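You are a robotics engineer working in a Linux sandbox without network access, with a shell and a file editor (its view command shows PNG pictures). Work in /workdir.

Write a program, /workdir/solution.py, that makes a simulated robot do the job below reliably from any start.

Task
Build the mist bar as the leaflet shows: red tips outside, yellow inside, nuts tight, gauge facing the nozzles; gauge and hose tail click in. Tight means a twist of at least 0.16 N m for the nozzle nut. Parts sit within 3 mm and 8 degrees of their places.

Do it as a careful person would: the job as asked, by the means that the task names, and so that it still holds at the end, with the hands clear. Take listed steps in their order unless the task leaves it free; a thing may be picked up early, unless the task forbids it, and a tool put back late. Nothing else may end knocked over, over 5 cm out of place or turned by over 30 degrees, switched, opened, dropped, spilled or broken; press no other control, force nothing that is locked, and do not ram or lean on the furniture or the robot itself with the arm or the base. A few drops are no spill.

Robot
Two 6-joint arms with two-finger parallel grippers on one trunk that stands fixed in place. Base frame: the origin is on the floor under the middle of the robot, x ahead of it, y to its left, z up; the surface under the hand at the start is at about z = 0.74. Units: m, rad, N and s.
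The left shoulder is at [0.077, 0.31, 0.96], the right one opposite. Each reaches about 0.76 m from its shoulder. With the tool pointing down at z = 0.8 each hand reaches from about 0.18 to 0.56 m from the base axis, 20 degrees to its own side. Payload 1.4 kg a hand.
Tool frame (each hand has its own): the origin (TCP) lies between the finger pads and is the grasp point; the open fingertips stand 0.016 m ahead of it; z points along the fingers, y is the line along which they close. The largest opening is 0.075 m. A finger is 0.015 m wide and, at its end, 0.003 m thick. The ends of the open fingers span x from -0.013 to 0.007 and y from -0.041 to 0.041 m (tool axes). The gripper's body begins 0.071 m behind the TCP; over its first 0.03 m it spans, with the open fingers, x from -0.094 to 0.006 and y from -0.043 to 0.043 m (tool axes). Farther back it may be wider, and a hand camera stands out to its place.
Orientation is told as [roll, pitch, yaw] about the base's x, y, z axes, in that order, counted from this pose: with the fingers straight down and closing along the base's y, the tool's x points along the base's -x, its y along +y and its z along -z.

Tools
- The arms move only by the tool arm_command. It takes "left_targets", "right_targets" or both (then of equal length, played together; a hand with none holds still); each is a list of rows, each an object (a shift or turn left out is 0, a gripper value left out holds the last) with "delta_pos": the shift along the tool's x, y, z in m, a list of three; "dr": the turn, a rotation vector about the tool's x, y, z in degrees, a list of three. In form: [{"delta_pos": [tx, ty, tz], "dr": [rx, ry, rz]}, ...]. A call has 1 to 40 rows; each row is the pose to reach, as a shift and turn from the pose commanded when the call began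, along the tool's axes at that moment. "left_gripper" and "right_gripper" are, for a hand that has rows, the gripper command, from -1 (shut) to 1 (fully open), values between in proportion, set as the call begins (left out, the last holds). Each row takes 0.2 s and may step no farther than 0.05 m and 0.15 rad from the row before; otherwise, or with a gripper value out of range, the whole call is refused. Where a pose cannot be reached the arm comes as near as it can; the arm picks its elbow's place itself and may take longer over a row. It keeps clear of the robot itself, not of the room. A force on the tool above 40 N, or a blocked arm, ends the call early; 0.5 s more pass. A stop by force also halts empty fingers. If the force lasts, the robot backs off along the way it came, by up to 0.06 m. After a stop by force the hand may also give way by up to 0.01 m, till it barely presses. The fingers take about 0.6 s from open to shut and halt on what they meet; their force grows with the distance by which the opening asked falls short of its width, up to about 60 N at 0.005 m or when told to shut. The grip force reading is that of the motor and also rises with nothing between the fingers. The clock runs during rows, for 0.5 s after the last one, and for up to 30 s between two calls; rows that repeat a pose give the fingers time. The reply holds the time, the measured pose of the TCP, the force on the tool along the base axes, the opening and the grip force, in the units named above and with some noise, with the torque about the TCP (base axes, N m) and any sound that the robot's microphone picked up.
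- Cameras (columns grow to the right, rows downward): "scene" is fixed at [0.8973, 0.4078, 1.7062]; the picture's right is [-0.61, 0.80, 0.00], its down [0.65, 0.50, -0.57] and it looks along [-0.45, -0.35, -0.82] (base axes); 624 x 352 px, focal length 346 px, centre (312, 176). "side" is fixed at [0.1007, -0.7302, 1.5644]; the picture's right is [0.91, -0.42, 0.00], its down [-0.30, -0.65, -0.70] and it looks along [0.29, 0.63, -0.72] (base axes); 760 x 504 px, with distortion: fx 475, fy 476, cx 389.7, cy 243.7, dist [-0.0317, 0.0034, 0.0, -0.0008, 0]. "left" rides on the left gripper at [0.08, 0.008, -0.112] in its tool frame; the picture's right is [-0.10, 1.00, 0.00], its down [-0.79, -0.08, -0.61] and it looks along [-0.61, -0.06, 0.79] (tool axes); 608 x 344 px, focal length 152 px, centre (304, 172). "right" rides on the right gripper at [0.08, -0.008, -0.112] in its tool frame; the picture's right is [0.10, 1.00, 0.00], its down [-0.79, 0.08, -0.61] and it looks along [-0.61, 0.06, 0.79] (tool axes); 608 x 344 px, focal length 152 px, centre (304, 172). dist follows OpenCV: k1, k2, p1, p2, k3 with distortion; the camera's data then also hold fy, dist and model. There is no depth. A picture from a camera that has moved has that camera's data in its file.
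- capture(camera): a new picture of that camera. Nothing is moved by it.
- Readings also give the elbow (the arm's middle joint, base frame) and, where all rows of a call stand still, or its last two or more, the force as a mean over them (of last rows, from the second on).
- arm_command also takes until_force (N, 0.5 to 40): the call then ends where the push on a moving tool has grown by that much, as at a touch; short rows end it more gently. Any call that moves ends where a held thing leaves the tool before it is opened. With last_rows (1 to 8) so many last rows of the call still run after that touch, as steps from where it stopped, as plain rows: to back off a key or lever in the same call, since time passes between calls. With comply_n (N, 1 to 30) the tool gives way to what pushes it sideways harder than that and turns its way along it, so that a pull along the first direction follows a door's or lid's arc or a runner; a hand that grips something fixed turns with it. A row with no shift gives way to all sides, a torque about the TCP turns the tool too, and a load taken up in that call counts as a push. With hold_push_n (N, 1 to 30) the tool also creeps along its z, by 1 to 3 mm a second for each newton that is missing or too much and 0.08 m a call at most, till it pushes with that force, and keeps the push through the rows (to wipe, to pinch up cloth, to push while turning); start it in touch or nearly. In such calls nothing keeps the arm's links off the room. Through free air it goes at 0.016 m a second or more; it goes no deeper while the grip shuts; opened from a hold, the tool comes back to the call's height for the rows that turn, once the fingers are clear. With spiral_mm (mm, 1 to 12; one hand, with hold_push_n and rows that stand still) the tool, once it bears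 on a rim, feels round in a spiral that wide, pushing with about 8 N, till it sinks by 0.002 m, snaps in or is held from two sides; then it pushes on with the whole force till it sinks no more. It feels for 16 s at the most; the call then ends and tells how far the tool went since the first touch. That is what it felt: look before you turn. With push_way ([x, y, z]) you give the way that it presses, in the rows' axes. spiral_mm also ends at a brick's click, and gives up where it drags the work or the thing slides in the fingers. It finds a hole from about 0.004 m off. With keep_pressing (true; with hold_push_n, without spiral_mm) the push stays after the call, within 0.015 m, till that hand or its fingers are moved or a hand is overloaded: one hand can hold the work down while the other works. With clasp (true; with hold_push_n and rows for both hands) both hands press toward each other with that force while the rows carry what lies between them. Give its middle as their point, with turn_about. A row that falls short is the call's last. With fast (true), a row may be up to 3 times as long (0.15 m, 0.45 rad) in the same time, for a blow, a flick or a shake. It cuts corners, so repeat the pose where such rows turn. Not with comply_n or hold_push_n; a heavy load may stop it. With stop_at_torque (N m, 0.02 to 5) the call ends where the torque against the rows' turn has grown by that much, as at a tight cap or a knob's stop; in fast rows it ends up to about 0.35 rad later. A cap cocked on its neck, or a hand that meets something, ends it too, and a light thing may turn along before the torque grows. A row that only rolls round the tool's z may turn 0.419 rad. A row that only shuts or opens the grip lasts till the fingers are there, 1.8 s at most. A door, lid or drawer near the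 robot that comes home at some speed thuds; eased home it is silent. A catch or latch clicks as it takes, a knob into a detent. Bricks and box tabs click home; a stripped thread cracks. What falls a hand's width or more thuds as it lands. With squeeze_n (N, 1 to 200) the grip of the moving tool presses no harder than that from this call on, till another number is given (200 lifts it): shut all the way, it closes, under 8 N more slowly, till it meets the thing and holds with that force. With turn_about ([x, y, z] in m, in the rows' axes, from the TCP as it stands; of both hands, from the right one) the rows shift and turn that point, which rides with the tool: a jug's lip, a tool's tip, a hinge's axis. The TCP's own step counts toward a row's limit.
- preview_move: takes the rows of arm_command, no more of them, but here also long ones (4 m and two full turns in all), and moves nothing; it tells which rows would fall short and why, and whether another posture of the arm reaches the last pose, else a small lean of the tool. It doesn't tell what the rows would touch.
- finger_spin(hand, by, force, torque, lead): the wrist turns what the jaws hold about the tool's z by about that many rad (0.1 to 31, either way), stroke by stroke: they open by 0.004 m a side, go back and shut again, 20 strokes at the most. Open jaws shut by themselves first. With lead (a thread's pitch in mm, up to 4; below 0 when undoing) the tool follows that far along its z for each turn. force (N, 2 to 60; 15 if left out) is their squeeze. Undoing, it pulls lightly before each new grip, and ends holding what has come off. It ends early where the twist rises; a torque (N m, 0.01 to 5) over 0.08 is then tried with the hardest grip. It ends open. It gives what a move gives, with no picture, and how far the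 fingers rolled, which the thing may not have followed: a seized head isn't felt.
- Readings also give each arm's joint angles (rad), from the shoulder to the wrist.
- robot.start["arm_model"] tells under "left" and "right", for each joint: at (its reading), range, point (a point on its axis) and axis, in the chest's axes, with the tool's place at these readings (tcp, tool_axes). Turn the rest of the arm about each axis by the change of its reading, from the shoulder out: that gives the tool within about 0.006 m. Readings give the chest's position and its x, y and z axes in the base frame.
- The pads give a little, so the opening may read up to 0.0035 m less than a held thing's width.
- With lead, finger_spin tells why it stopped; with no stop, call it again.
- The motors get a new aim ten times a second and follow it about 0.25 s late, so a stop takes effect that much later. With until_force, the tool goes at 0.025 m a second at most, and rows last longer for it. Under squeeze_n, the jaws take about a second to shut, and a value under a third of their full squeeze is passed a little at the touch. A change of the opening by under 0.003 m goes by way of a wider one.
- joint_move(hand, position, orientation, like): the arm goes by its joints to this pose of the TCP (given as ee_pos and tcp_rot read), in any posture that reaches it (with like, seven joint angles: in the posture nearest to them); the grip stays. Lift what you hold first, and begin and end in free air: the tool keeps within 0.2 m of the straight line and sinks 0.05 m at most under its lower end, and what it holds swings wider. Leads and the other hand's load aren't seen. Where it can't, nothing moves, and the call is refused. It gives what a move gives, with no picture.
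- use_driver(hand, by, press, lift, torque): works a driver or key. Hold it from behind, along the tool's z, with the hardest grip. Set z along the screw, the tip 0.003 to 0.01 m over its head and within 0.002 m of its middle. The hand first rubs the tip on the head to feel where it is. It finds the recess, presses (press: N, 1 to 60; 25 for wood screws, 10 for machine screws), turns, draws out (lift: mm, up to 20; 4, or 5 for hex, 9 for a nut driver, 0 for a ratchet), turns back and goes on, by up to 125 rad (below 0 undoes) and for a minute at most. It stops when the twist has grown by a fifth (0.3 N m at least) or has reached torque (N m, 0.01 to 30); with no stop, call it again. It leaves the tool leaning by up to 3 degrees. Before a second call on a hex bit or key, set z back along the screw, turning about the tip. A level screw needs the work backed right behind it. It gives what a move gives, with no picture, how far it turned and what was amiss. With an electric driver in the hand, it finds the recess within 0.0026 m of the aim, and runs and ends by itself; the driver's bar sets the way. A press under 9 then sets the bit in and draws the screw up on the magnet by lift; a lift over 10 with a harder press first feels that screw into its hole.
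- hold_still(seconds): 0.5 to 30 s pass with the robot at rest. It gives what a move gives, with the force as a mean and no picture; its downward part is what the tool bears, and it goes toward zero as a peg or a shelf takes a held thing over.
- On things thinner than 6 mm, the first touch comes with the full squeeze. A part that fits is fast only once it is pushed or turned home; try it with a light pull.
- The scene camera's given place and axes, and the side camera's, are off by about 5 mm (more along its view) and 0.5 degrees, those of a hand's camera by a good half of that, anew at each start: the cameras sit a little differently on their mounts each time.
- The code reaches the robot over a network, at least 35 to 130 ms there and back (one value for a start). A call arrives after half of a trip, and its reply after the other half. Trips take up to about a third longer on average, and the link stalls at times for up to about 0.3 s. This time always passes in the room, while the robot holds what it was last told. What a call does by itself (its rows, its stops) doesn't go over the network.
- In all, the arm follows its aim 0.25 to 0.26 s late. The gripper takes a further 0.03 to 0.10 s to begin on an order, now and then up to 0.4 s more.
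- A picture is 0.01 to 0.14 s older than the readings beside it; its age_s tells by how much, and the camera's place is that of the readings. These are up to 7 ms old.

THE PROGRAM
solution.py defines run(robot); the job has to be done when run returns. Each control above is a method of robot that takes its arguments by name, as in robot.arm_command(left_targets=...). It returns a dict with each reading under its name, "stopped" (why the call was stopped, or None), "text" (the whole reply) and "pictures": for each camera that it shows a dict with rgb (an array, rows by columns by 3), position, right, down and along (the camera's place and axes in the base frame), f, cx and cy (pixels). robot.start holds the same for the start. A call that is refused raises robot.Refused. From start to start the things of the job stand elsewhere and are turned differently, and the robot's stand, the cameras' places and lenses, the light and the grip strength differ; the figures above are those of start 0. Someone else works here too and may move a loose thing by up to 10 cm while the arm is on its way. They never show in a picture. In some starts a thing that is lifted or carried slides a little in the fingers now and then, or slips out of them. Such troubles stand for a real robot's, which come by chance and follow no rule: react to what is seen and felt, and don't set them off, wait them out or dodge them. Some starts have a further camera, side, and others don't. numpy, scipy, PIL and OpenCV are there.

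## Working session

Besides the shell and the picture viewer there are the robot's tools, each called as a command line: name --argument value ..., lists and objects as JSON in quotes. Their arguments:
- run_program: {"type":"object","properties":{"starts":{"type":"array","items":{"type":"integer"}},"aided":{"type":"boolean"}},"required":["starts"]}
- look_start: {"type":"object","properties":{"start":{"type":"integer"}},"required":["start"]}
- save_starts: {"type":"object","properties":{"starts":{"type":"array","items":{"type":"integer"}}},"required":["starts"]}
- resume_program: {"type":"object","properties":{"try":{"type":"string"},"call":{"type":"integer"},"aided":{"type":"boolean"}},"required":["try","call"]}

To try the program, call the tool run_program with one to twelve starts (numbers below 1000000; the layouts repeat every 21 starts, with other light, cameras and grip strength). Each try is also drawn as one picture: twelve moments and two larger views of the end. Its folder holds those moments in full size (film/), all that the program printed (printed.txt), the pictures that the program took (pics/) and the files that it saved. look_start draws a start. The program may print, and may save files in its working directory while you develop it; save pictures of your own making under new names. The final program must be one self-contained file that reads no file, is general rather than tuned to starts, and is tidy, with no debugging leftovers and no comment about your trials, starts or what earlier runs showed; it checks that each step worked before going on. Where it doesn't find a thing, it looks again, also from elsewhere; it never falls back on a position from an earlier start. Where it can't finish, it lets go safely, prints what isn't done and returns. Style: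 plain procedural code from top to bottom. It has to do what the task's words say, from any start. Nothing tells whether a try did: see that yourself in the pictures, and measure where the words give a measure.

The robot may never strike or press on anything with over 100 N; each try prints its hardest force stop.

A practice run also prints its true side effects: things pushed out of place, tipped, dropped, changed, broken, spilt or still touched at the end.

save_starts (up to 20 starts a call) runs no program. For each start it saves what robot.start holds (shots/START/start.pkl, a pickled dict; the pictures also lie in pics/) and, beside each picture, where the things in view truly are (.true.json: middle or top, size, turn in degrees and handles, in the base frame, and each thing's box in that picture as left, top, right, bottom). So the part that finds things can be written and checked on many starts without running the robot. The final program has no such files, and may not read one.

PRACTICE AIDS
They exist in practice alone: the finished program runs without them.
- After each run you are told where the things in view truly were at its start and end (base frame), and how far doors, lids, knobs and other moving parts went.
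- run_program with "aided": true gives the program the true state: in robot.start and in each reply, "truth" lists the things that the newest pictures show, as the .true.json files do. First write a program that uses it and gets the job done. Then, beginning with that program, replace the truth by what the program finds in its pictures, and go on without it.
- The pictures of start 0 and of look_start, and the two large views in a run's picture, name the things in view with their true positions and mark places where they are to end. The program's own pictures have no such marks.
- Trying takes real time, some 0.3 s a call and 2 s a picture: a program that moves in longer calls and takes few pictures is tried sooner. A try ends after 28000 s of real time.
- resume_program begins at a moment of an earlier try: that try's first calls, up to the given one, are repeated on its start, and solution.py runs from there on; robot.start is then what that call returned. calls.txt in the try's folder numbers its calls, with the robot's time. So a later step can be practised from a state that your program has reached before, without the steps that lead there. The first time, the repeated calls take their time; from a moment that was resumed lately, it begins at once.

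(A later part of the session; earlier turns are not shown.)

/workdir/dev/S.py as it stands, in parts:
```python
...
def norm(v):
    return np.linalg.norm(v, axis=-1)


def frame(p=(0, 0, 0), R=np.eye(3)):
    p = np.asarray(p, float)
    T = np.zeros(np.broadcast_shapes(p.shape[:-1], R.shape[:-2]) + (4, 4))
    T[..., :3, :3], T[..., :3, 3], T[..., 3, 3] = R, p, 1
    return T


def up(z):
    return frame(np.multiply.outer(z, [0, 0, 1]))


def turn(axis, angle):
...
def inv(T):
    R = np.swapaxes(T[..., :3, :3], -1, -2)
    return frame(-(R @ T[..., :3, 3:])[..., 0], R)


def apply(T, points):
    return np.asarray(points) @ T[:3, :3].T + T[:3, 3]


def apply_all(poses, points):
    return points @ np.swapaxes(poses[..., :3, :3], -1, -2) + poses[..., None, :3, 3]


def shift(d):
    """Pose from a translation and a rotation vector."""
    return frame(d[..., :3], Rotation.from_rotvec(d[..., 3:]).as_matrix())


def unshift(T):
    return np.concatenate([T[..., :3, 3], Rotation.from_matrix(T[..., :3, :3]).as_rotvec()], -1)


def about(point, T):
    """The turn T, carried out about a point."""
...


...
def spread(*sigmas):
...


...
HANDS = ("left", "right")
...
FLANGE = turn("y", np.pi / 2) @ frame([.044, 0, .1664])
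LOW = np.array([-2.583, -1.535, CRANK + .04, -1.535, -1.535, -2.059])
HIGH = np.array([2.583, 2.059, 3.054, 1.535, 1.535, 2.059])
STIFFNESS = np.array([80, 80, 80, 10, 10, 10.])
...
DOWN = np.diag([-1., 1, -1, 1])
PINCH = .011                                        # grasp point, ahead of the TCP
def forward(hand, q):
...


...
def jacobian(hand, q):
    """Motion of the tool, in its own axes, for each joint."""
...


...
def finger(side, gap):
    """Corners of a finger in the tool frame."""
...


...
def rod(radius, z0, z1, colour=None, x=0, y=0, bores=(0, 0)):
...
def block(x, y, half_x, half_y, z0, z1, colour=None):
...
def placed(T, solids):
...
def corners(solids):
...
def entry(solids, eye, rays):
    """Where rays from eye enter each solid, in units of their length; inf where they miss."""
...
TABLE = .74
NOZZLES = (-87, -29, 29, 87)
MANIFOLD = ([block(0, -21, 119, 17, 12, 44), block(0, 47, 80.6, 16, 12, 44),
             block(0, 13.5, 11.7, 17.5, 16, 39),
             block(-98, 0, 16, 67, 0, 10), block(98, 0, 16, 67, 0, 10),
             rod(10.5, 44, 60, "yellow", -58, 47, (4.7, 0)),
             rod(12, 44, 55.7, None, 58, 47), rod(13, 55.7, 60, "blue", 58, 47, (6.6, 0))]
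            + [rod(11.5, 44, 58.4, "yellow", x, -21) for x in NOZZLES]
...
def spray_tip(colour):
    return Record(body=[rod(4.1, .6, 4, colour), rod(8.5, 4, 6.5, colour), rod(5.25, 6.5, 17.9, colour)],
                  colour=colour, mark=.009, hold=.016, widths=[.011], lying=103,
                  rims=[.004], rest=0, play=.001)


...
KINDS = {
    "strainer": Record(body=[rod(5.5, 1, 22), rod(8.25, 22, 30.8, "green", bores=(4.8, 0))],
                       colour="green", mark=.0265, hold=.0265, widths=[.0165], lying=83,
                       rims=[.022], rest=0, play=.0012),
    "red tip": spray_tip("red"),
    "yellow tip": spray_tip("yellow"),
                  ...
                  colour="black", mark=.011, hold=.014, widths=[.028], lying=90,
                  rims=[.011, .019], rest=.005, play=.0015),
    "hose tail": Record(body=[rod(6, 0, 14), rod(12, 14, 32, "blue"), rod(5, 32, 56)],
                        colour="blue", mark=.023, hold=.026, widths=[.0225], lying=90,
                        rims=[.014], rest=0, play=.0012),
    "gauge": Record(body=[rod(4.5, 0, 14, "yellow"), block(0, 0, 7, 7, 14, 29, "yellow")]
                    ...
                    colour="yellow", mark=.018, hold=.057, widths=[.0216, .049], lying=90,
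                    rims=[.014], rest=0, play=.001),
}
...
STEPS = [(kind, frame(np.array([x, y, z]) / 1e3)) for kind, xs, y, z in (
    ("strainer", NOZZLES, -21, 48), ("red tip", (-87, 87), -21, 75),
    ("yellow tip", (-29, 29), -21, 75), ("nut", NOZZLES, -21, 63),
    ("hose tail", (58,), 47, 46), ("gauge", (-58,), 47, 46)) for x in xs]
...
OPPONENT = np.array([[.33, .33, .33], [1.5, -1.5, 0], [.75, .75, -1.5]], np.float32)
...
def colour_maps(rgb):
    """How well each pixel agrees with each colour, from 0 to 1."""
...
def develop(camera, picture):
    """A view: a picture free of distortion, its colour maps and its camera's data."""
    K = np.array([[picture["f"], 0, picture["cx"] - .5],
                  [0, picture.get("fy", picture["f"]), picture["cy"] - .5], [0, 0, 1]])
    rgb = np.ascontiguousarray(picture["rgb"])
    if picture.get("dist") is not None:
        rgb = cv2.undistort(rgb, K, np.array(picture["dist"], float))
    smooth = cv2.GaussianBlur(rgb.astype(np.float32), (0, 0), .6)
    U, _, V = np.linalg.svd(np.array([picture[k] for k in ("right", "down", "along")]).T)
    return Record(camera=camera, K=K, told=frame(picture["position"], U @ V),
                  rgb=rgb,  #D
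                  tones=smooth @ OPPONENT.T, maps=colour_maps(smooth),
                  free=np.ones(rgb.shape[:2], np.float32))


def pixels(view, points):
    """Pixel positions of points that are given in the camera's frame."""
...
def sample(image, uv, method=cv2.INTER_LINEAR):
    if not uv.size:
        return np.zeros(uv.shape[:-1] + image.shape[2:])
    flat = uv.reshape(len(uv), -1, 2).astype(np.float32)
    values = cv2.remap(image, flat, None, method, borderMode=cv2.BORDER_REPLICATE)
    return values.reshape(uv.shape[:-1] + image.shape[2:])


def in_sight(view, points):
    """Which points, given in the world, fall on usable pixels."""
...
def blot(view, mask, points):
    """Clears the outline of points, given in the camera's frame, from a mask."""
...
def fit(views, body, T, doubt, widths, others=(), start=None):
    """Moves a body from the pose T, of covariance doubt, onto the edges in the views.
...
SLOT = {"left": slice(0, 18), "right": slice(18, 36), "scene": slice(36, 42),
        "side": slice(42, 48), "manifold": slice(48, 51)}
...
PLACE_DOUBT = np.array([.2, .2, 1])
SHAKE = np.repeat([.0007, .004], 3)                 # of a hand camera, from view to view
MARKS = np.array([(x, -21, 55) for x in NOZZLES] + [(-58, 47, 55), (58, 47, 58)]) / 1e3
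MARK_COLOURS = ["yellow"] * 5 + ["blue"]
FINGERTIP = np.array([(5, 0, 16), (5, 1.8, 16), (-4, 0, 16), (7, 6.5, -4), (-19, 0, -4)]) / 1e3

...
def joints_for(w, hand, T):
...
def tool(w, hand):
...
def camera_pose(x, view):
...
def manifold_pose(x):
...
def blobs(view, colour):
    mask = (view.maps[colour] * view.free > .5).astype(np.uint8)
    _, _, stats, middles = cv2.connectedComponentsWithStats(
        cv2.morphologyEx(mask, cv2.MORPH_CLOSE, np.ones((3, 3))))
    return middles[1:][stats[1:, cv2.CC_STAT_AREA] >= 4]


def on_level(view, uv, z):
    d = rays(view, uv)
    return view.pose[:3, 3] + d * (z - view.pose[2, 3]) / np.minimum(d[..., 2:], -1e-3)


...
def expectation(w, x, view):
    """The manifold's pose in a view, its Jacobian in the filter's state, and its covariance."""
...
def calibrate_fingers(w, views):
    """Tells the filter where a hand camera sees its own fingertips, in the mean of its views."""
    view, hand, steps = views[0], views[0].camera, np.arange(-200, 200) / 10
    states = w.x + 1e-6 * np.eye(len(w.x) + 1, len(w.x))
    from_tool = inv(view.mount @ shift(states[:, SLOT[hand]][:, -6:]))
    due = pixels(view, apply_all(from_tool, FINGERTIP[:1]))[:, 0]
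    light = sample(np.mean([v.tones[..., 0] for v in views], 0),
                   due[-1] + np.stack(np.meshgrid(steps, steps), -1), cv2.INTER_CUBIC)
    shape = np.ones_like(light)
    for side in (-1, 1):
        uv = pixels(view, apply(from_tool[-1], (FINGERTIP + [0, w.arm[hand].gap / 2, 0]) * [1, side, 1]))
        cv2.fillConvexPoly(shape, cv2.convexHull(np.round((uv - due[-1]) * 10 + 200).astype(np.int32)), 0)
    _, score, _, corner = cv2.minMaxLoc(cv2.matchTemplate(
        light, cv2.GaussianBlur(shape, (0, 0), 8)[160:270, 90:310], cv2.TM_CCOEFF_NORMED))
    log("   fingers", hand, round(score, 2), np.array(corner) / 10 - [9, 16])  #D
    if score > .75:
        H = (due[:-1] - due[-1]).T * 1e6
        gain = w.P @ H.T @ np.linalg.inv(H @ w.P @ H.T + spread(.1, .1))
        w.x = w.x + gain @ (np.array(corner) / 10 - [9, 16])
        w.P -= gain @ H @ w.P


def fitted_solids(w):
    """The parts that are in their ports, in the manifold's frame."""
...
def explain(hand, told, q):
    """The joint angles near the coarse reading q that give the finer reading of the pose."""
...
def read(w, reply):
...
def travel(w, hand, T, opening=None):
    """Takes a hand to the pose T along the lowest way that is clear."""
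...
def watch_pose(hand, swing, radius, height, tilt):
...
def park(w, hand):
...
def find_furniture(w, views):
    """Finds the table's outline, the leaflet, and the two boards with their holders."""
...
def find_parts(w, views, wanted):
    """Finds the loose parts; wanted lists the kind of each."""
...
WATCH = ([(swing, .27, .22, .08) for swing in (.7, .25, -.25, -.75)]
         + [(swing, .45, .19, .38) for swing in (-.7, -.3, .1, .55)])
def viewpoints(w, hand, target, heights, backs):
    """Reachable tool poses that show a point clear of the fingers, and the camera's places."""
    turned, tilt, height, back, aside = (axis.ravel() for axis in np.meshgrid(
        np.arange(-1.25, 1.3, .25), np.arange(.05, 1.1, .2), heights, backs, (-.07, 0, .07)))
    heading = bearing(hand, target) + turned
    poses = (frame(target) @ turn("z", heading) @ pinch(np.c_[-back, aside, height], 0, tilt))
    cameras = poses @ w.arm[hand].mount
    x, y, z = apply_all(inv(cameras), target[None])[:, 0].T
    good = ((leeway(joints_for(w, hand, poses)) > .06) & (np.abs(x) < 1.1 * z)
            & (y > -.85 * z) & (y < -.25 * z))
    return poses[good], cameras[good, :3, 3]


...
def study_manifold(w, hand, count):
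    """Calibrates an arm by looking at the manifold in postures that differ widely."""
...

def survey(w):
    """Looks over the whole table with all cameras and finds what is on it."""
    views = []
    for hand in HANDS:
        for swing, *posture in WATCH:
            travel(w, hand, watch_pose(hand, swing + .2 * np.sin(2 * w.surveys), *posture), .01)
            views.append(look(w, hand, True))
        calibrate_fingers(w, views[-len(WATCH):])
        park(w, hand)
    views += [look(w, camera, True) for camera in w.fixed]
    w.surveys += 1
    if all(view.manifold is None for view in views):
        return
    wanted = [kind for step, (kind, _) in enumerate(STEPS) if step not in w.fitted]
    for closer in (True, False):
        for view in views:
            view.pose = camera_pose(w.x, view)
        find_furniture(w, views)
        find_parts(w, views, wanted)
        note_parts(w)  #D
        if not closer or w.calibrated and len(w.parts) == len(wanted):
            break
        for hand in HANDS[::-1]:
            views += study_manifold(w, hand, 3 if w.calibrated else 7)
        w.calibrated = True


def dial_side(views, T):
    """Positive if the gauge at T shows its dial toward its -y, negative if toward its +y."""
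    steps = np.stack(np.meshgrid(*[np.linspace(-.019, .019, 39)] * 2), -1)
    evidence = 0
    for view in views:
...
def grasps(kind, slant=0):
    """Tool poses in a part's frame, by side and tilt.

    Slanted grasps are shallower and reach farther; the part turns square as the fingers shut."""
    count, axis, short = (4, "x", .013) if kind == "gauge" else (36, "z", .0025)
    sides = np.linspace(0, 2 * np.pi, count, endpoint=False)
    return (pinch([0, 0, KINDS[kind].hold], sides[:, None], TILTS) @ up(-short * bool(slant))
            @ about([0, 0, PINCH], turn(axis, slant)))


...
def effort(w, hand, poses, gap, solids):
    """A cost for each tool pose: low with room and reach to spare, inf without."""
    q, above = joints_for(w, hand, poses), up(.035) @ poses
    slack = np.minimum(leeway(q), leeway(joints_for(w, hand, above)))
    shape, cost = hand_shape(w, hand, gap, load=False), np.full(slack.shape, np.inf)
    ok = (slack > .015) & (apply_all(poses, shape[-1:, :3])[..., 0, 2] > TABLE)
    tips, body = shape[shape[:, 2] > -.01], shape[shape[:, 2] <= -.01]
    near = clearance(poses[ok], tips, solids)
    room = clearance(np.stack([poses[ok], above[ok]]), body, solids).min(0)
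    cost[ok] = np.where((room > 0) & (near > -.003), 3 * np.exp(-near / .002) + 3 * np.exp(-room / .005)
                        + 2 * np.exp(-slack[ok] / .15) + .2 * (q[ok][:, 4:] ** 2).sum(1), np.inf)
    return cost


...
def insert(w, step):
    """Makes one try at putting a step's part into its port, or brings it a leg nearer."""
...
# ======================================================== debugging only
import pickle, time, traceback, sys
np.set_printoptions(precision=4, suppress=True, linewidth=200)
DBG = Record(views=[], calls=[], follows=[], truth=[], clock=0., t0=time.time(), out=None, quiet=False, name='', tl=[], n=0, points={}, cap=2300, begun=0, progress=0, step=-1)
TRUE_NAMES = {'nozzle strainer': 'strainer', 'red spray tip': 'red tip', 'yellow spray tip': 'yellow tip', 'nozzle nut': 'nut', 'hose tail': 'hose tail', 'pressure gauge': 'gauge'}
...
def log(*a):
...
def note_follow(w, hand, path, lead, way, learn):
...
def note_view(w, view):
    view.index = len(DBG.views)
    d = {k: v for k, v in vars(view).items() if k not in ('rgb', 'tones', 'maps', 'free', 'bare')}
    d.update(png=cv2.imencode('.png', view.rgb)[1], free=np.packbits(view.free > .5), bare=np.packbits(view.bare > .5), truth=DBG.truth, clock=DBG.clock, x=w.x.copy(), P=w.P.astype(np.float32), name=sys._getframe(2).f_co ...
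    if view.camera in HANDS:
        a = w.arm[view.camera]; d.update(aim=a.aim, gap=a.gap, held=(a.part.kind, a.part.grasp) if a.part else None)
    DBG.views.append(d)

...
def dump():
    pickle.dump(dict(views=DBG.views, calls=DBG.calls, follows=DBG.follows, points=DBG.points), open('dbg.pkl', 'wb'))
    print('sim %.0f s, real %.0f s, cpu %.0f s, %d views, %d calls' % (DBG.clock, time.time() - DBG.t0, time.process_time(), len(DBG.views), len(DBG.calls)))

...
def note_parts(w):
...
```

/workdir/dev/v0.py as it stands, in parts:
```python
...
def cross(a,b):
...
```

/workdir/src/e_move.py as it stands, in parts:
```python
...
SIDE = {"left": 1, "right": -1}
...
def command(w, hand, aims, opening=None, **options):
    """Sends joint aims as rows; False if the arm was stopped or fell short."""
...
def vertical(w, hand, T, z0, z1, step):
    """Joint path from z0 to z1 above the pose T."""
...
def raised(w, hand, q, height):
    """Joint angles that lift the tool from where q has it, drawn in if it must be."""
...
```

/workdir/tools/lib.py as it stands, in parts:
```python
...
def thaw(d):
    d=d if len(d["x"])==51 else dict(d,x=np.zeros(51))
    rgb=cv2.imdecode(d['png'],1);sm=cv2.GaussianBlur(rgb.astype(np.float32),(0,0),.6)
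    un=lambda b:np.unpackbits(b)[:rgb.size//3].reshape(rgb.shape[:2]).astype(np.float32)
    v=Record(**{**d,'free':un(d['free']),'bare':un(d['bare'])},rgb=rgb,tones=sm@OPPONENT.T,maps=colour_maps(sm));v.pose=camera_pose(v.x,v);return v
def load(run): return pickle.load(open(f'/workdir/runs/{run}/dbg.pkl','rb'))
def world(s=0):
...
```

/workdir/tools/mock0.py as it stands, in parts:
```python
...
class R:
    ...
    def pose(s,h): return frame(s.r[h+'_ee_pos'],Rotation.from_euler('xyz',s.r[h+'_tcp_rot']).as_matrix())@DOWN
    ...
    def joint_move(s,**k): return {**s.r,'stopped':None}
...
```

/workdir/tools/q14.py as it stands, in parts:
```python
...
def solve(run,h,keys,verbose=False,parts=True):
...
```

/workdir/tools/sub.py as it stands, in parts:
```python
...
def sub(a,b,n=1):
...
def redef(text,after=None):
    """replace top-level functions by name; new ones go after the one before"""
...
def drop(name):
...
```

View /workdir/v/a.png

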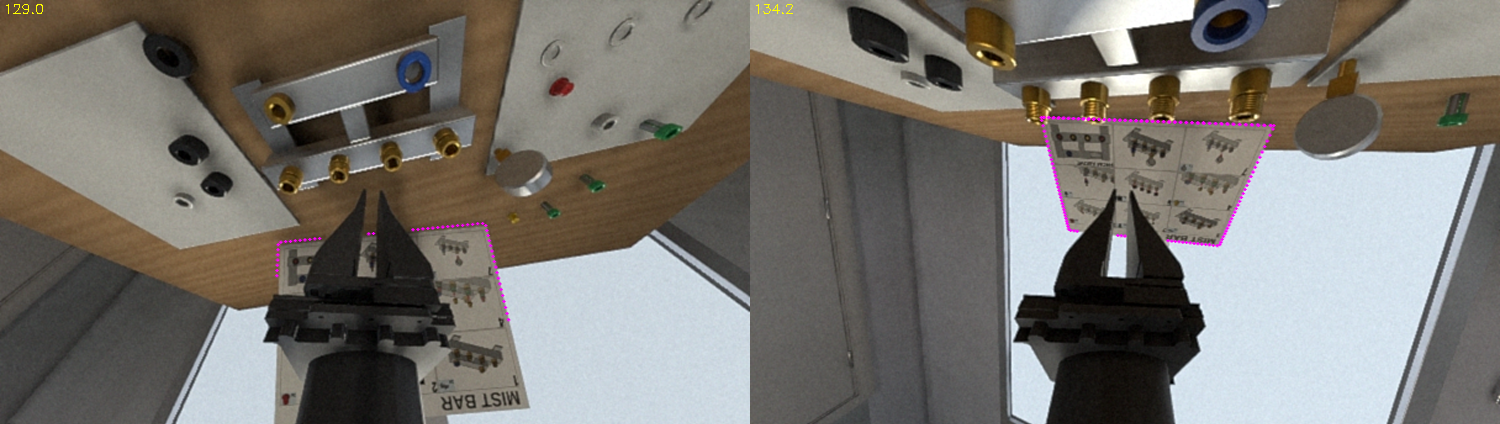

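```bash
cd /workdir && cp -r src /tmp/src_018 && python - <<'E'
import sys; sys.path.insert(0,'tools')
from sub import *
# ---- memory
sub('''                  tones=smooth @ OPPONENT.T, maps=colour_maps(smooth),
                  free=np.ones(rgb.shape[:2], np.float32))''','''                  tones=np.int16(smooth @ OPPONENT.T * 64), free=np.full(rgb.shape[:2], 64, np.uint8),
                  maps={colour: np.uint8(m * 64) for colour, m in colour_maps(smooth).items()})''')
sub('''    """A view: a picture free of distortion, its colour maps and its camera's data."""''','''    """A view: a camera's data, and its picture's tones, colour maps and usable pixels in 64ths."""''')
sub('''    return values.reshape(uv.shape[:-1] + image.shape[2:])''','''    return values.reshape(uv.shape[:-1] + image.shape[2:]) / np.float32(64)''')
sub('''(view.maps[colour] * view.free > .5)''','''(np.minimum(view.maps[colour], view.free) > 32)''')
sub('''np.mean([v.tones[..., 0] for v in views], 0)''','''np.mean([v.tones[..., 0] for v in views], 0, np.float32)''')
sub('''    d.update(png=cv2.imencode('.png', view.rgb)[1], ''','''    os.makedirs('views', exist_ok=True); cv2.imwrite('views/%d.png' % view.index, view.rgb); del view.rgb
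    d.update(file=os.path.abspath('views/%d.png' % view.index), ''')
sub('''import pickle, time, traceback, sys''','''import pickle, time, traceback, sys, os, resource''')
sub('''%d calls' % (DBG.clock, time.time() - DBG.t0, time.process_time(), len(DBG.views), len(DBG.calls))''','''%d MB' % (DBG.clock, time.time() - DBG.t0, time.process_time(), len(DBG.views), resource.getrusage(0).ru_maxrss / 1024)''')
sub('cap=2300','cap=2900')
# ---- calibration
sub('''MARKS = np.array([(x, -21, 55) for x in NOZZLES] + [(-58, 47, 55), (58, 47, 58)]) / 1e3
MARK_COLOURS = ["yellow"] * 5 + ["blue"]
''','')
redef('''
def landmarks(w):
    """The places and colours of the six ports as they look now, in the manifold's frame."""
    capped = [round(seat[0, 3] * 1e3) for kind, seat in w.fitted.values() if kind == "nut"]
    places = [(x, -21, 75 if x in capped else 55) for x in NOZZLES] + [(-58, 47, 55), (58, 47, 60)]
    return np.array(places) / 1e3, ["black" if x in capped else "yellow" for x in NOZZLES] + ["yellow", "blue"]


def spot_manifold(view, places, colours):
    """Rough poses of the manifold, from the pattern of its ports."""
    uv = [blobs(view, colour) for colour in colours]
    spots = [on_level(view, u, TABLE + z) @ [1, 1j, 0] for u, z in zip(uv, places[:, 2])]
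    marks, guesses = places @ [1, 1j, 0], []
    if not all(map(len, spots)):
        return []
    for i, j in itertools.combinations(range(6), 2):
        gain = (spots[j] - spots[i][:, None]) / (marks[j] - marks[i])
        for a, b in np.argwhere(np.abs(np.abs(gain) - 1.05) < .35):
            misses = [np.abs(spots[k] - spots[i][a] - gain[a, b] * (marks[k] - marks[i]))
                      for k in range(6)]
            trust = np.exp(-(np.array([m.min() for m in misses]) / .01) ** 2)
            if trust.sum() > 3.6:
                guesses.append((trust, np.array([u[m.argmin()] for u, m in zip(uv, misses)]),
                                spots[i][a] - gain[a, b] * marks[i], np.angle(gain[a, b])))
    poses = []
    for trust, seen, middle, yaw in sorted(guesses, key=lambda g: -g[0].sum())[:20]:
        T, d = frame([middle.real, middle.imag, TABLE]) @ turn("z", yaw), np.zeros(6)
        prior = np.linalg.inv(spread(.1, .1, .02, .06, .06, .3))
        for _ in range(4):
            near = inv(view.pose) @ T @ shift(d + 1e-6 * np.eye(7, 6))
            e = ((pixels(view, apply_all(near, places)) - seen) * trust[:, None]).reshape(7, -1)
            J = (e[:6] - e[6]).T * 1e6
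            d -= np.linalg.solve(J.T @ J + prior, J.T @ e[6] + prior @ d)
        if all(np.abs(T @ shift(d) - other).max() > .1 for other in poses):
            poses.append(T @ shift(d))
    return poses[:3]


def true_colours(view, solids, others=()):
    """Along rays that meet coloured solids, how well the view shows the colour that is due."""
    points = np.vstack([(corners([s]) + s.T[:3, 3]) / 2 for s in solids if s.colour])
    points, eye = points[in_sight(view, points)], view.pose[:3, 3]
    first = entry([*solids, *others], eye, points - eye).argmin(0)
    due = np.array([s.colour or "" for s in solids] + [""] * len(others))[first]
    uv = pixels(view, apply(inv(view.pose), points))
    return np.concatenate([sample(shown, uv[due == colour]) for colour, shown in view.maps.items()])


def calibrate(w, view, search=False):
    """Measures the manifold in a view, if it can be made out there, and updates the filter."""
    view.pose, view.manifold, view.score = camera_pose(w.x, view), None, 0
    state, place, believed = w.x.copy(), SLOT["manifold"], manifold_pose(w.x)
    w.P[place, place] += spread(.0003, .0003, .001)
    doubt, (places, colours) = expectation(w, state, view)[2], landmarks(w)
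    tries = [(believed, doubt, 3), (believed, doubt + spread(.005, .005, 0, 0, 0, .05), 5)]
    if search:
        tries += [(T, spread([.01] * 3, [.05] * 3), 3) for T in spot_manifold(view, places, colours)]
    for T, prior, width in tries:
        if in_sight(view, apply(T, places)).sum() < 3:
            continue
        found = fit([view], MANIFOLD, T, prior, (width, .6 * width, 1.2, .7), placed(T, fitted_solids(w)))
        shown = true_colours(view, placed(found.T, MANIFOLD + fitted_solids(w)))
        step = unshift(inv(believed) @ found.T)
        moved, impossible = (step @ np.linalg.solve(doubt + 3 * found.doubt + slack, step) > 60
                             for slack in (0, spread(1, 1, .001, .002, .002, 9)))
        log("     try", "%.2f" % found.score, found.count, "%.2f" % (shown.sum() / (len(shown) + 20)), (step * 1e3).round(1), moved, impossible) if DBG.verbose else 0  #D
        if (found.score > max(.38 if moved else .3, view.score + .025) and not impossible
                and shown.sum() > .4 * (len(shown) + 20)):
            best, view.score, found.moved = found, found.score, moved
    if not view.score:
        log("   cal", view.camera, "none")  #D
        return
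    step = unshift(inv(believed) @ best.T)  #D
    log("   cal", view.camera, "%.2f" % best.score, best.count, (step * 1e3).round(1), "MOVED" * int(best.moved), "chi %.0f" % (step @ np.linalg.solve(doubt, step)))  #D
    if best.moved:
        state[place] = *best.T[:2, 3], np.arctan2(best.T[1, 0], best.T[0, 0])
        w.P[place], w.P[:, place] = 0, 0
        w.P[place, place] = spread(PLACE_DOUBT)
    w.x, seen = state, inv(view.pose) @ best.T
    for _ in range(3):
        expected, H, doubt = expectation(w, w.x, view)
        gain = w.P @ H.T @ np.linalg.inv(doubt + 3 * best.doubt)
        w.x = state + gain @ (unshift(inv(expected) @ seen) + H @ (w.x - state))
    w.P -= gain @ H @ w.P
    w.P = (w.P + w.P.T) / 2
    view.pose = camera_pose(w.x, view)
    view.manifold, view.on_manifold = view.pose @ seen, inv(seen)
''','on_level')
sub("quiet=False,","quiet=False, verbose=False,")
E
python - <<'E'
import re
s=open('/workdir/tools/lib.py').read()
s=s.replace("rgb=cv2.imdecode(d['png'],1);","rgb=cv2.imread(d['file']) if 'file' in d else cv2.imdecode(d['png'],1);")
s=s.replace(".reshape(rgb.shape[:2]).astype(np.float32)",".reshape(rgb.shape[:2])*np.uint8(64)").replace("tones=sm@OPPONENT.T,maps=colour_maps(sm)","tones=np.int16(sm@OPPONENT.T*64),maps={c:np.uint8(m*64) for c,m in colour_maps(sm).items()}")
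open('/workdir/tools/lib.py','w').write(s)
E
python tools/build.py; cat > tools/r6.py <<'E'
# replay calibration
from lib import *
import io
for run in sys.argv[1:]:
    D=load(run);w=world();DBG.verbose=True;DBG.out=open('/tmp/%s.txt'%run,'w');t=time.time()
    for d in D['views']:
        v=thaw(d);w.fitted=v.fitted;DBG.clock=v.clock;calibrate(w,v,True)
    print(run,time.time()-t)
E
(python tools/r6.py 018_start5 018_start8 & python tools/r6.py 018_start9 018_start15; wait); for s in 5 8 9 15; do echo == $s $(grep -c "cal.*chi" /tmp/018_start$s.txt); grep MOVED /tmp/018_start$s.txt | sed 's/  */ /g';  grep "try.*False False" /tmp/018_start$s.txt | awk '$3>.3{print int($5*10)}' | sort -n | uniq -c | tr '\n' ';' | sed 's/  */ /g'; echo; grep "try.*True False" /tmp/018_start$s.txt | awk '$3>.3' | sed 's/  */ /g'| head -12; done
```

```text
018_start5 50.377848625183105
018_start8 30.818401098251343
018_start9 40.117817640304565
018_start15 42.06670951843262
== 5 217
 12 cal left 0.54 455 [ 6449. -3919. -0. -38.1 -0.1 -2917.2] MOVED chi 1612
1561 cal right 0.54 651 [ -0.4 -4.9 0.7 2.4 -0.2 -49.2] MOVED chi 339
 2 1; 10 3; 35 4; 52 5; 125 6; 167 7; 128 8; 4 9;
 12 try 0.54 455 0.48 [ 6449. -3919. -0. -38.1 -0.1 -2917.2] True False
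 15 try 0.36 545 0.24 [ 0.3 -44.1 2.5 2.5 -54.5 -3135.9] True False
 25 try 0.33 768 0.29 [ 0.7 -41.7 5.4 -9.7 -17. 3137.9] True False
 29 try 0.32 762 0.19 [ -1. -40.8 1.2 -15.8 -17.4 3136.4] True False
 45 try 0.41 570 0.42 [ -26.4 -23.8 -1.2 -40.6 -75.5 -3108.9] True False
 69 try 0.42 560 0.35 [ 11.5 -38.3 -0.7 -20.6 13.1 3139.1] True False
 69 try 0.37 743 0.36 [ -9.7 -43.8 1.5 -3.7 0.3 -3129.3] True False
 147 try 0.37 627 0.66 [ -4.3 -37.5 2.1 -27.1 17.5 -3141. ] True False
 175 try 0.50 638 0.68 [ 0.3 -41.5 0.8 0.7 2.7 -3140.9] True False
 182 try 0.35 802 0.42 [ 2.5 -43.5 3.6 -17.6 1.3 3132.6] True False
 189 try 0.39 791 0.44 [ -0.4 -42.2 0.9 0.8 -4.2 3136.4] True False
 224 try 0.33 721 0.53 [ -4.5 -48.1 1.6 8.7 -41.8 -3136.1] True False
== 8 130
 48 cal right 0.56 512 [ 6417.4 -3840.6 19.2 -90.5 34.4 2613.3] MOVED chi 1608
 2 3; 12 4; 39 5; 151 6; 143 7; 8 8;
 15 try 0.36 575 0.35 [ 6427.5 -3786.8 -18. 83.7 -29.2 -577.2] True False
 48 try 0.56 512 0.67 [ 6417.4 -3840.6 19.2 -90.5 34.4 2613.3] True False
 58 try 0.39 861 0.40 [ -0.1 -41.8 1.4 0.9 15.7 -3138.4] True False
 68 try 0.45 599 0.22 [ -17.1 -42.6 -1.6 21.9 -14. -3136.4] True False
 68 try 0.34 718 0.45 [ 0.9 -46.8 4.3 -6.1 -10.8 3136.9] True False
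 105 try 0.43 731 0.57 [ -0.7 -42.1 1.9 -8.6 20.5 -3138.5] True False
 137 try 0.31 923 0.22 [ -52.2 -42.9 2.3 34.7 -4.4 -3140.7] True False
 181 try 0.48 832 0.55 [ -0.2 -40.9 0.8 -3.5 7.6 -3140.1] True False
 232 try 0.34 864 0.52 [ -1.4 -42.9 -0.9 -11.2 -17. -3131.7] True False
 256 try 0.40 903 0.41 [ 0.5 -42.5 0.7 3.6 4.7 3140.8] True False
 270 try 0.41 887 0.41 [ -1. -43.5 0.3 0.6 -7. -3138.2] True False
 273 try 0.39 890 0.41 [ -1.5 -42.5 1.2 -1.8 0.7 -3137.9] True False
== 9 172
 18 cal left 0.53 539 [ 6123.3 -3815.1 -1.6 7.1 1.8 239.5] MOVED chi 1303
 1 2; 1 3; 8 4; 91 5; 70 6; 184 7; 68 8;
 18 try 0.53 539 0.66 [ 6123.3 -3815.1 -1.6 7.1 1.8 239.5] True False
 24 try 0.31 624 0.37 [ -3.5 -40.8 1.7 20.6 -22. 3138.4] True False
 41 try 0.38 783 0.32 [ 2.2 -23.8 -13.1 -34.4 53.2 -3118. ] True False
 44 try 0.40 667 0.20 [ -0. -41.9 -0.2 10. 3. -3141. ] True False
 51 try 0.40 674 0.20 [ 0.3 -40.9 -0.5 13. 48.7 -3133.3] True False
 68 try 0.38 604 0.33 [ -8.6 -47.1 2.1 -16.9 -17.8 -3141.3] True False
 68 try 0.44 687 0.37 [ -4.3 -34.9 -1. 0.1 -68. 3140.4] True False
 73 try 0.36 870 0.45 [ 0.1 -38.7 -0.9 -4.7 -4.8 3138.3] True False
 107 try 0.42 821 0.32 [ 0.3 -41.8 0.4 1.9 1. -3140.2] True False
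 115 try 0.35 840 0.46 [ 0.4 -40.9 -0.4 -0.7 -32.3 3135.5] True False
 140 try 0.33 917 0.47 [ -2.3 -40.2 2. -16. -6.5 -3135.5] True False
 173 try 0.34 895 0.44 [ -0.1 -43.2 0.7 -0.7 -24.9 -3133.1] True False
== 15 202
 14 cal left 0.62 535 [ 6384.4 -3923. -7.6 -4.4 19.8 -2832.7] MOVED chi 1523
 11 4; 35 5; 96 6; 179 7; 183 8; 3 9;
 14 try 0.62 535 0.64 [ 6384.4 -3923. -7.6 -4.4 19.8 -2832.7] True False
 14 try 0.43 565 0.40 [ 6372.2 -3880.8 -5.8 24.6 1.4 308.6] True False
 24 try 0.39 683 0.37 [ 0.7 -36.7 4.5 -24.7 70.3 3121.3] True False
 28 try 0.38 726 0.37 [ 1. -40. -0.5 -13.5 -15.7 3139.3] True False
 31 try 0.41 833 0.53 [ -3.5 -43.9 2.4 -7.4 -8.5 -3138.7] True False
 44 try 0.39 527 0.40 [ 11. 1.3 13.7 37.3 90.6 3096.2] True False
 57 try 0.34 709 0.42 [ -2.2 -40.5 -0.7 -14. -34.9 -3136.4] True False
 61 try 0.40 757 0.56 [ 0.4 -42.5 -0.5 -3.9 -19. -3136.2] True False
 68 try 0.40 545 0.27 [ -15.5 -34.6 -1.6 -18.3 -15.7 -3130.2] True False
 68 try 0.42 735 0.33 [ 7.7 -34.7 -3.2 -5.4 11.5 3138.9] True False
 75 try 0.50 611 0.72 [ -2.5 -42. 0.7 6. 31.2 3134.7] True False
 108 try 0.52 627 0.71 [ 0.6 -43. 0.3 -5. 16.3 3139.2] True False
```

```bash
cd /workdir && python - <<'E'
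import sys; sys.path.insert(0,'tools')
from sub import *
sub("spread(1, 1, .001, .002, .002, 9)","spread(9, 9, .001, .002, .002, .15)")
sub("shown.sum() > .4 * (len(shown) + 20)","shown.sum() > .33 * (len(shown) + 20)")
redef('''
def survey(w):
    """Looks over the whole table with all cameras and finds what is on it."""
    views = []
    for hand in HANDS:
        for swing, *posture in WATCH:
            travel(w, hand, watch_pose(hand, swing + .2 * np.sin(2 * w.surveys), *posture), .01)
            views.append(capture(w, hand))
        calibrate_fingers(w, views[-len(WATCH):])
        park(w, hand)
    views += [capture(w, camera) for camera in w.fixed]
    w.surveys += 1
    for view in views:
        calibrate(Record(x=w.x, P=w.P.copy(), fitted=w.fitted), view, True)
    for view in sorted(views, key=lambda view: -view.clarity):
        calibrate(w, view, True)
    if all(view.manifold is None for view in views):
        return
    wanted = [kind for step, (kind, _) in enumerate(STEPS) if step not in w.fitted]
    for closer in (True, False):
        for view in views:
            view.pose = camera_pose(w.x, view)
        find_furniture(w, views)
        find_parts(w, views, wanted)
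        note_parts(w)  #D
        if not closer or w.calibrated and len(w.parts) == len(wanted):
            break
        for hand in HANDS[::-1]:
            views += study_manifold(w, hand, 3 if w.calibrated else 7)
        w.calibrated = True
''')
sub("view.pose, view.manifold, view.score = camera_pose(w.x, view), None, 0","view.pose, view.manifold, view.clarity, best = camera_pose(w.x, view), None, 0, Record(score=0)")
sub("view.score + .025)","best.score + .025)")
sub("best, view.score, found.moved = found, found.score, moved","best, found.moved = found, moved")
sub("    if not view.score:","    if not best.score:")
sub('''    view.manifold, view.on_manifold = view.pose @ seen, inv(seen)''','''    view.manifold, view.on_manifold = view.pose @ seen, inv(seen)
    view.clarity = best.score * in_sight(view, apply(view.manifold, places)).mean()''')
drop('look')
redef('''
def capture(w, camera):
    """Takes a picture once the arm is at rest, and masks the hand and its load in it."""
    for _ in range(5):
        view = develop(camera, w.robot.capture(camera=camera)["pictures"][camera])
        view.bare = view.free
        if camera not in HANDS:
            note_view(w, view)  #D
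            return view
        arm = w.arm[camera]
        view.mount, view.q = arm.mount, explain(camera, view.told @ inv(arm.mount), arm.q)
        if np.abs(view.q - arm.q).max() < .006:
            break
        log("   MOVING", ((view.q - arm.q) * 1e3).round(1))  #D
        read(w, w.robot.hold_still(seconds=.5))
    arm.q = view.q
    from_tool = inv(camera_pose(w.x, view)) @ tool(w, camera)
    palm = corners([block(-44, 0, 52, 55, -100, -69), rod(33, -140, -100, None, -44)])
    for points in (finger(-1, arm.gap), finger(1, arm.gap), palm):
        blot(view, view.bare, apply(from_tool, points))
    view.free = cv2.erode(view.bare, np.ones((7, 7)))
    for solid in placed(arm.part.grasp, KINDS[arm.part.kind].body) if arm.part else []:
        blot(view, view.free, apply(from_tool, corners([solid])))
    note_view(w, view)  #D
    return view


def look(w, camera, search=False):
    """Takes a picture, and refines the calibration if the manifold shows in it."""
    view = capture(w, camera)
    calibrate(w, view, search)
    return view
''','park')
sub("name=sys._getframe(2).f_code.co_name","name=sys._getframe(3).f_code.co_name if sys._getframe(2).f_code.co_name == 'look' else 'survey'")
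E
python tools/build.py; python - <<'E'
import sys; sys.path.insert(0,'/workdir/tools')
from lib import *
for s in (5,8,16):
    D=load('018_start%d'%s);C={(c['clock'],c['hand']):c for c in D['calls']};R=[]
    for v in D['views']:
        c=C.get((v['clock'],v['camera']))
        if c: R.append(np.abs(c['q']-v['q']).max()*1e3)
    print(len(R),np.percentile(R,[50,90,97]),np.sort(R)[-5:])
E
```

```text
260 [2.251  4.0603 4.5854] [5.1265 5.2743 5.3286 5.3573 5.9592]
199 [2.1669 4.8575 5.6579] [ 6.4067  6.4419  7.0054  7.8551 11.294 ]
137 [3.0619 5.4819 7.4618] [ 7.4914  7.7238  9.7242  9.9663 11.1926]
```

```bash
cd /workdir && python - <<'E'
import sys; sys.path.insert(0,'/workdir/tools')
from lib import *
for s in (5,8,9,15,16):
    D=load('018_start%d'%s);C={(c['clock'],c['hand']):c for c in D['calls']};R=[]
    for v in D['views']:
        c=C.get((v['clock'],v['camera']))
        if c:
            d=unshift(inv(forward(c['hand'],c['q']))@forward(c['hand'],v['q']))*1e3;R.append((norm(d[:3]),norm(d[3:]),v['clock']))
    R=np.array(R);print(np.percentile(R[:,:2],[50,95],axis=0).round(1).tolist(),R[np.argsort(-R[:,0])[:3]].round(1).tolist())
    print('  ',[(round(c['clock']),round(float(c['aim'][3]),2),round(float(c['aim'][3]-c['q'][3])*1e3),round(float(c['aim'][3]-p['aim'][3]),1)) for p,c in zip(D['calls'],D['calls'][1:]) if c['aim'][3]>1.33 or (abs(c['aim'][3]-p['aim'][3])>1.5 and p['hand']==c['hand'])][:14])
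E
grep -n "12[0-9]\.[0-9]" runs/018_start16/calls.txt | head -5
```

```text
[[0.7, 1.5], [1.6, 2.9]] [[2.7, 4.9, 1407.8], [2.7, 6.0, 1655.3], [2.5, 4.3, 1623.8]]
   [(168, 1.38, -1, 1.7), (175, -0.15, -5, -1.5), (780, 1.42, -23, 0.2), (836, 1.47, -24, 0.2), (843, 1.42, -29, -0.0), (994, 1.36, 1, 0.2), (1051, 1.38, 14, 0.2), (1058, 1.36, -17, -0.0), (1256, 1.43, 37, 0.2)]
[[0.7, 1.6], [2.2, 3.3]] [[11.3, 26.8, 1068.1], [3.4, 3.2, 557.5], [2.9, 1.9, 783.3]]
   [(149, 1.08, -10, 1.5), (758, -0.85, -10, -1.6), (1288, 1.36, 17, 0.1)]
[[0.9, 1.6], [2.7, 3.4]] [[2.8, 3.5, 1745.1], [2.8, 3.8, 1859.4], [2.7, 2.9, 1759.4]]
   [(73, -0.42, -17, -1.6)]
[[0.8, 1.6], [2.2, 3.2]] [[5.4, 14.1, 425.0], [2.9, 2.7, 2066.9], [2.8, 1.6, 1811.8]]
   [(166, 1.4, 2, 1.1), (718, 1.33, 1, 0.5), (2061, 1.16, -6, 1.8), (2079, 1.39, 11, 1.0)]
[[0.8, 1.8], [2.5, 3.9]] [[11.9, 23.3, 876.0], [4.9, 2.6, 916.6], [3.7, 9.0, 134.2]]
   [(129, 1.45, 116, 2.0), (134, -0.07, 1, -1.5)]
45:45 123.0 s arm_command
46:46 123.5 s capture
47:47 129.0 s arm_command
48:48 129.3 s capture
```

```bash
cd /workdir && python - <<'E'
import sys; sys.path.insert(0,'tools')
from sub import *
sub("if np.abs(view.q - arm.q).max() < .006:","if norm((forward(camera, view.q) - arm.told)[:3, 3]) < .003:")
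sub("CRANK + .04","CRANK + .2")
sub("(leeway(joints_for(w, hand, poses)) > .06)","(leeway(w, hand, poses) > .11)")
sub("slack = np.minimum(leeway(q), leeway(joints_for(w, hand, above)))","slack = np.minimum(leeway(w, hand, poses), leeway(w, hand, above))")
redef('''
def leeway(w, hand, poses):
    """How far the joints are from their limits, and the arm from swinging into the trunk."""
    q = joints_for(w, hand, poses)
    return np.minimum(np.minimum(q - LOW, HIGH - q).min(-1), 1.2 + SIDE[hand] * q[..., 0])


def anchor(w, hand):
    """Makes the commanded pose known again, as it is not after a stop."""
    arm = w.arm[hand]
    for _ in range(3):
        aim = arm.q
        T = forward(hand, aim) @ DOWN
        try:
            read(w, w.robot.joint_move(
                hand=hand, position=T[:3, 3].tolist(), like=list(w.reply[hand + "_joint angles"]),
                orientation=Rotation.from_matrix(T[:3, :3]).as_euler("xyz").tolist()))
            arm.aim, arm.adrift = aim, bool(w.reply["stopped"])
            break
        except w.robot.Refused:
            log("   REFUSED", sys.exc_info()[1])  #D
            above = raised(w, hand, aim, .04)
            command(w, hand, [above, above * [.85, 1, 1, 1, 1, 1]])
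    log("   anchor", hand, arm.adrift, ((arm.q - aim) * 1e3).round(1))  #D


def pressing(hand, q, point, force):
    """How far the soft joints must be aimed past q to press down with a point of the tool."""
    down = -force * forward(hand, q)[2, :3]
    return jacobian(hand, q).T @ np.r_[down, np.cross(point, down)] / STIFFNESS


def leads(w, hand, q):
    """How far each joint must be aimed past q to get there, going down and going up."""
    arm = w.arm[hand]
    weight = KINDS[arm.part.kind].weight if arm.part else 0
    return arm.trail - pressing(hand, q, [0, 0, PINCH], weight)


def follow(w, hand, path, opening=None, exact=False, load=0):
    """Leads the joints along a path, each aimed ahead by as much as it is known to trail."""
    arm = w.arm[hand]
    lead, last, way, aims = arm.aim - arm.q - arm.load, arm.q, np.full(6, -1), [arm.aim]
    for q in path:
        moves = np.abs(q - last) > 7e-4
        way = np.where(moves, q > last, way)
        lead = np.where(moves, leads(w, hand, q)[way, range(6)], lead)
        last = np.where(moves, q, last)
        aims.append(q + lead + load)
    if exact:
        aims[-1:] = aims[-1] + np.outer([.55, .28, .1, 0], aims[-2] - aims[-1])
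    arm.load = load
    arrived = command(w, hand, aims[1:], opening)
    note_follow(w, hand, path, lead, way, exact)  #D
    if arrived and exact and not np.any(load):
        j = np.flatnonzero(way >= 0)
        arm.trail[way[j], j] += .3 * np.clip(path[-1] - arm.q, -.008, .008)[j]
        arm.trail = np.clip(arm.trail, -.03, .03)
    return arrived


def inch(w, hand, step, extra=0):
    """Moves some joints by a small step, while the others rest in the middle of their friction."""
    arm = w.arm[hand]
    low, high = leads(w, hand, arm.q)
    lead, arm.load = (low + high) / 2 + np.sign(step) * ((high - low) / 2 + extra), 0
    return command(w, hand, [arm.q + lead + share * step for share in (.6, 1)])


def push(w, hand, force):
    """Bears straight down on the held part, so that it may slide; returns how far it sank."""
    arm, T = w.arm[hand], tool(w, hand)
    arm.load = arm.aim - arm.q
    follow(w, hand, vertical(w, hand, T, 0, -.001, .002), exact=True,
           load=pressing(hand, arm.q, arm.part.grasp[:3, 3], force))
    log("     push", force, ((tool(w, hand) - T)[:3, 3] * 1e3).round(1), w.heard)  #D
    return (T - tool(w, hand))[2, 3]
''')
sub("rims=[.004], rest=0, play=.001)","rims=[.004], rest=0, play=.001, weight=0)")
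sub("rims=[.022], rest=0, play=.0012)","rims=[.022], rest=0, play=.0012, weight=0)")
sub("rest=.005, play=.0015)","rest=.005, play=.0015, weight=.05)")
sub("rims=[.014], rest=0, play=.0012)","rims=[.014], rest=0, play=.0012, weight=.2)")
sub("rims=[.014], rest=0, play=.001)","rims=[.014], rest=0, play=.001, weight=.7)")
sub('''    Slanted grasps are shallower and reach farther; the part turns square as the fingers shut."""
    count, axis, short = (4, "x", .013) if kind == "gauge" else (36, "z", .0025)''','''    Slanted grasps hold less well, but lift the camera off the table and so reach farther."""
    count, axis, short = (4, "x", .013) if kind == "gauge" else (36, "z", .002)''')
sub("@ about([0, 0, PINCH], turn(axis, slant)))","@ about([.0055, 0, PINCH], turn(axis, slant)))")
E
grep -n "leeway\|follow(.*=" src/*.py | grep -v "^src/e_move.py.*def" | cut -c1-170
```

```text
src/e_move.py:241:    return follow(w, hand, way[1:] + ending[1:] if np.allclose(way[-1], ending[0], atol=1e-3)
src/g_plan.py:15:    good = ((leeway(w, hand, poses) > .11) & (np.abs(x) < 1.1 * z)
src/g_plan.py:192:    slack = np.minimum(leeway(w, hand, poses), leeway(w, hand, above))
src/h_hand.py:53:        follow(w, hand, vertical(w, hand, goal, -miss[2], .001, .004), exact=True)
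src/h_hand.py:142:    follow(w, hand, vertical(w, hand, T, 0, -.001, .002), exact=True,
src/h_hand.py:295:            follow(w, hand, approach + path[:1], exact=True)
```

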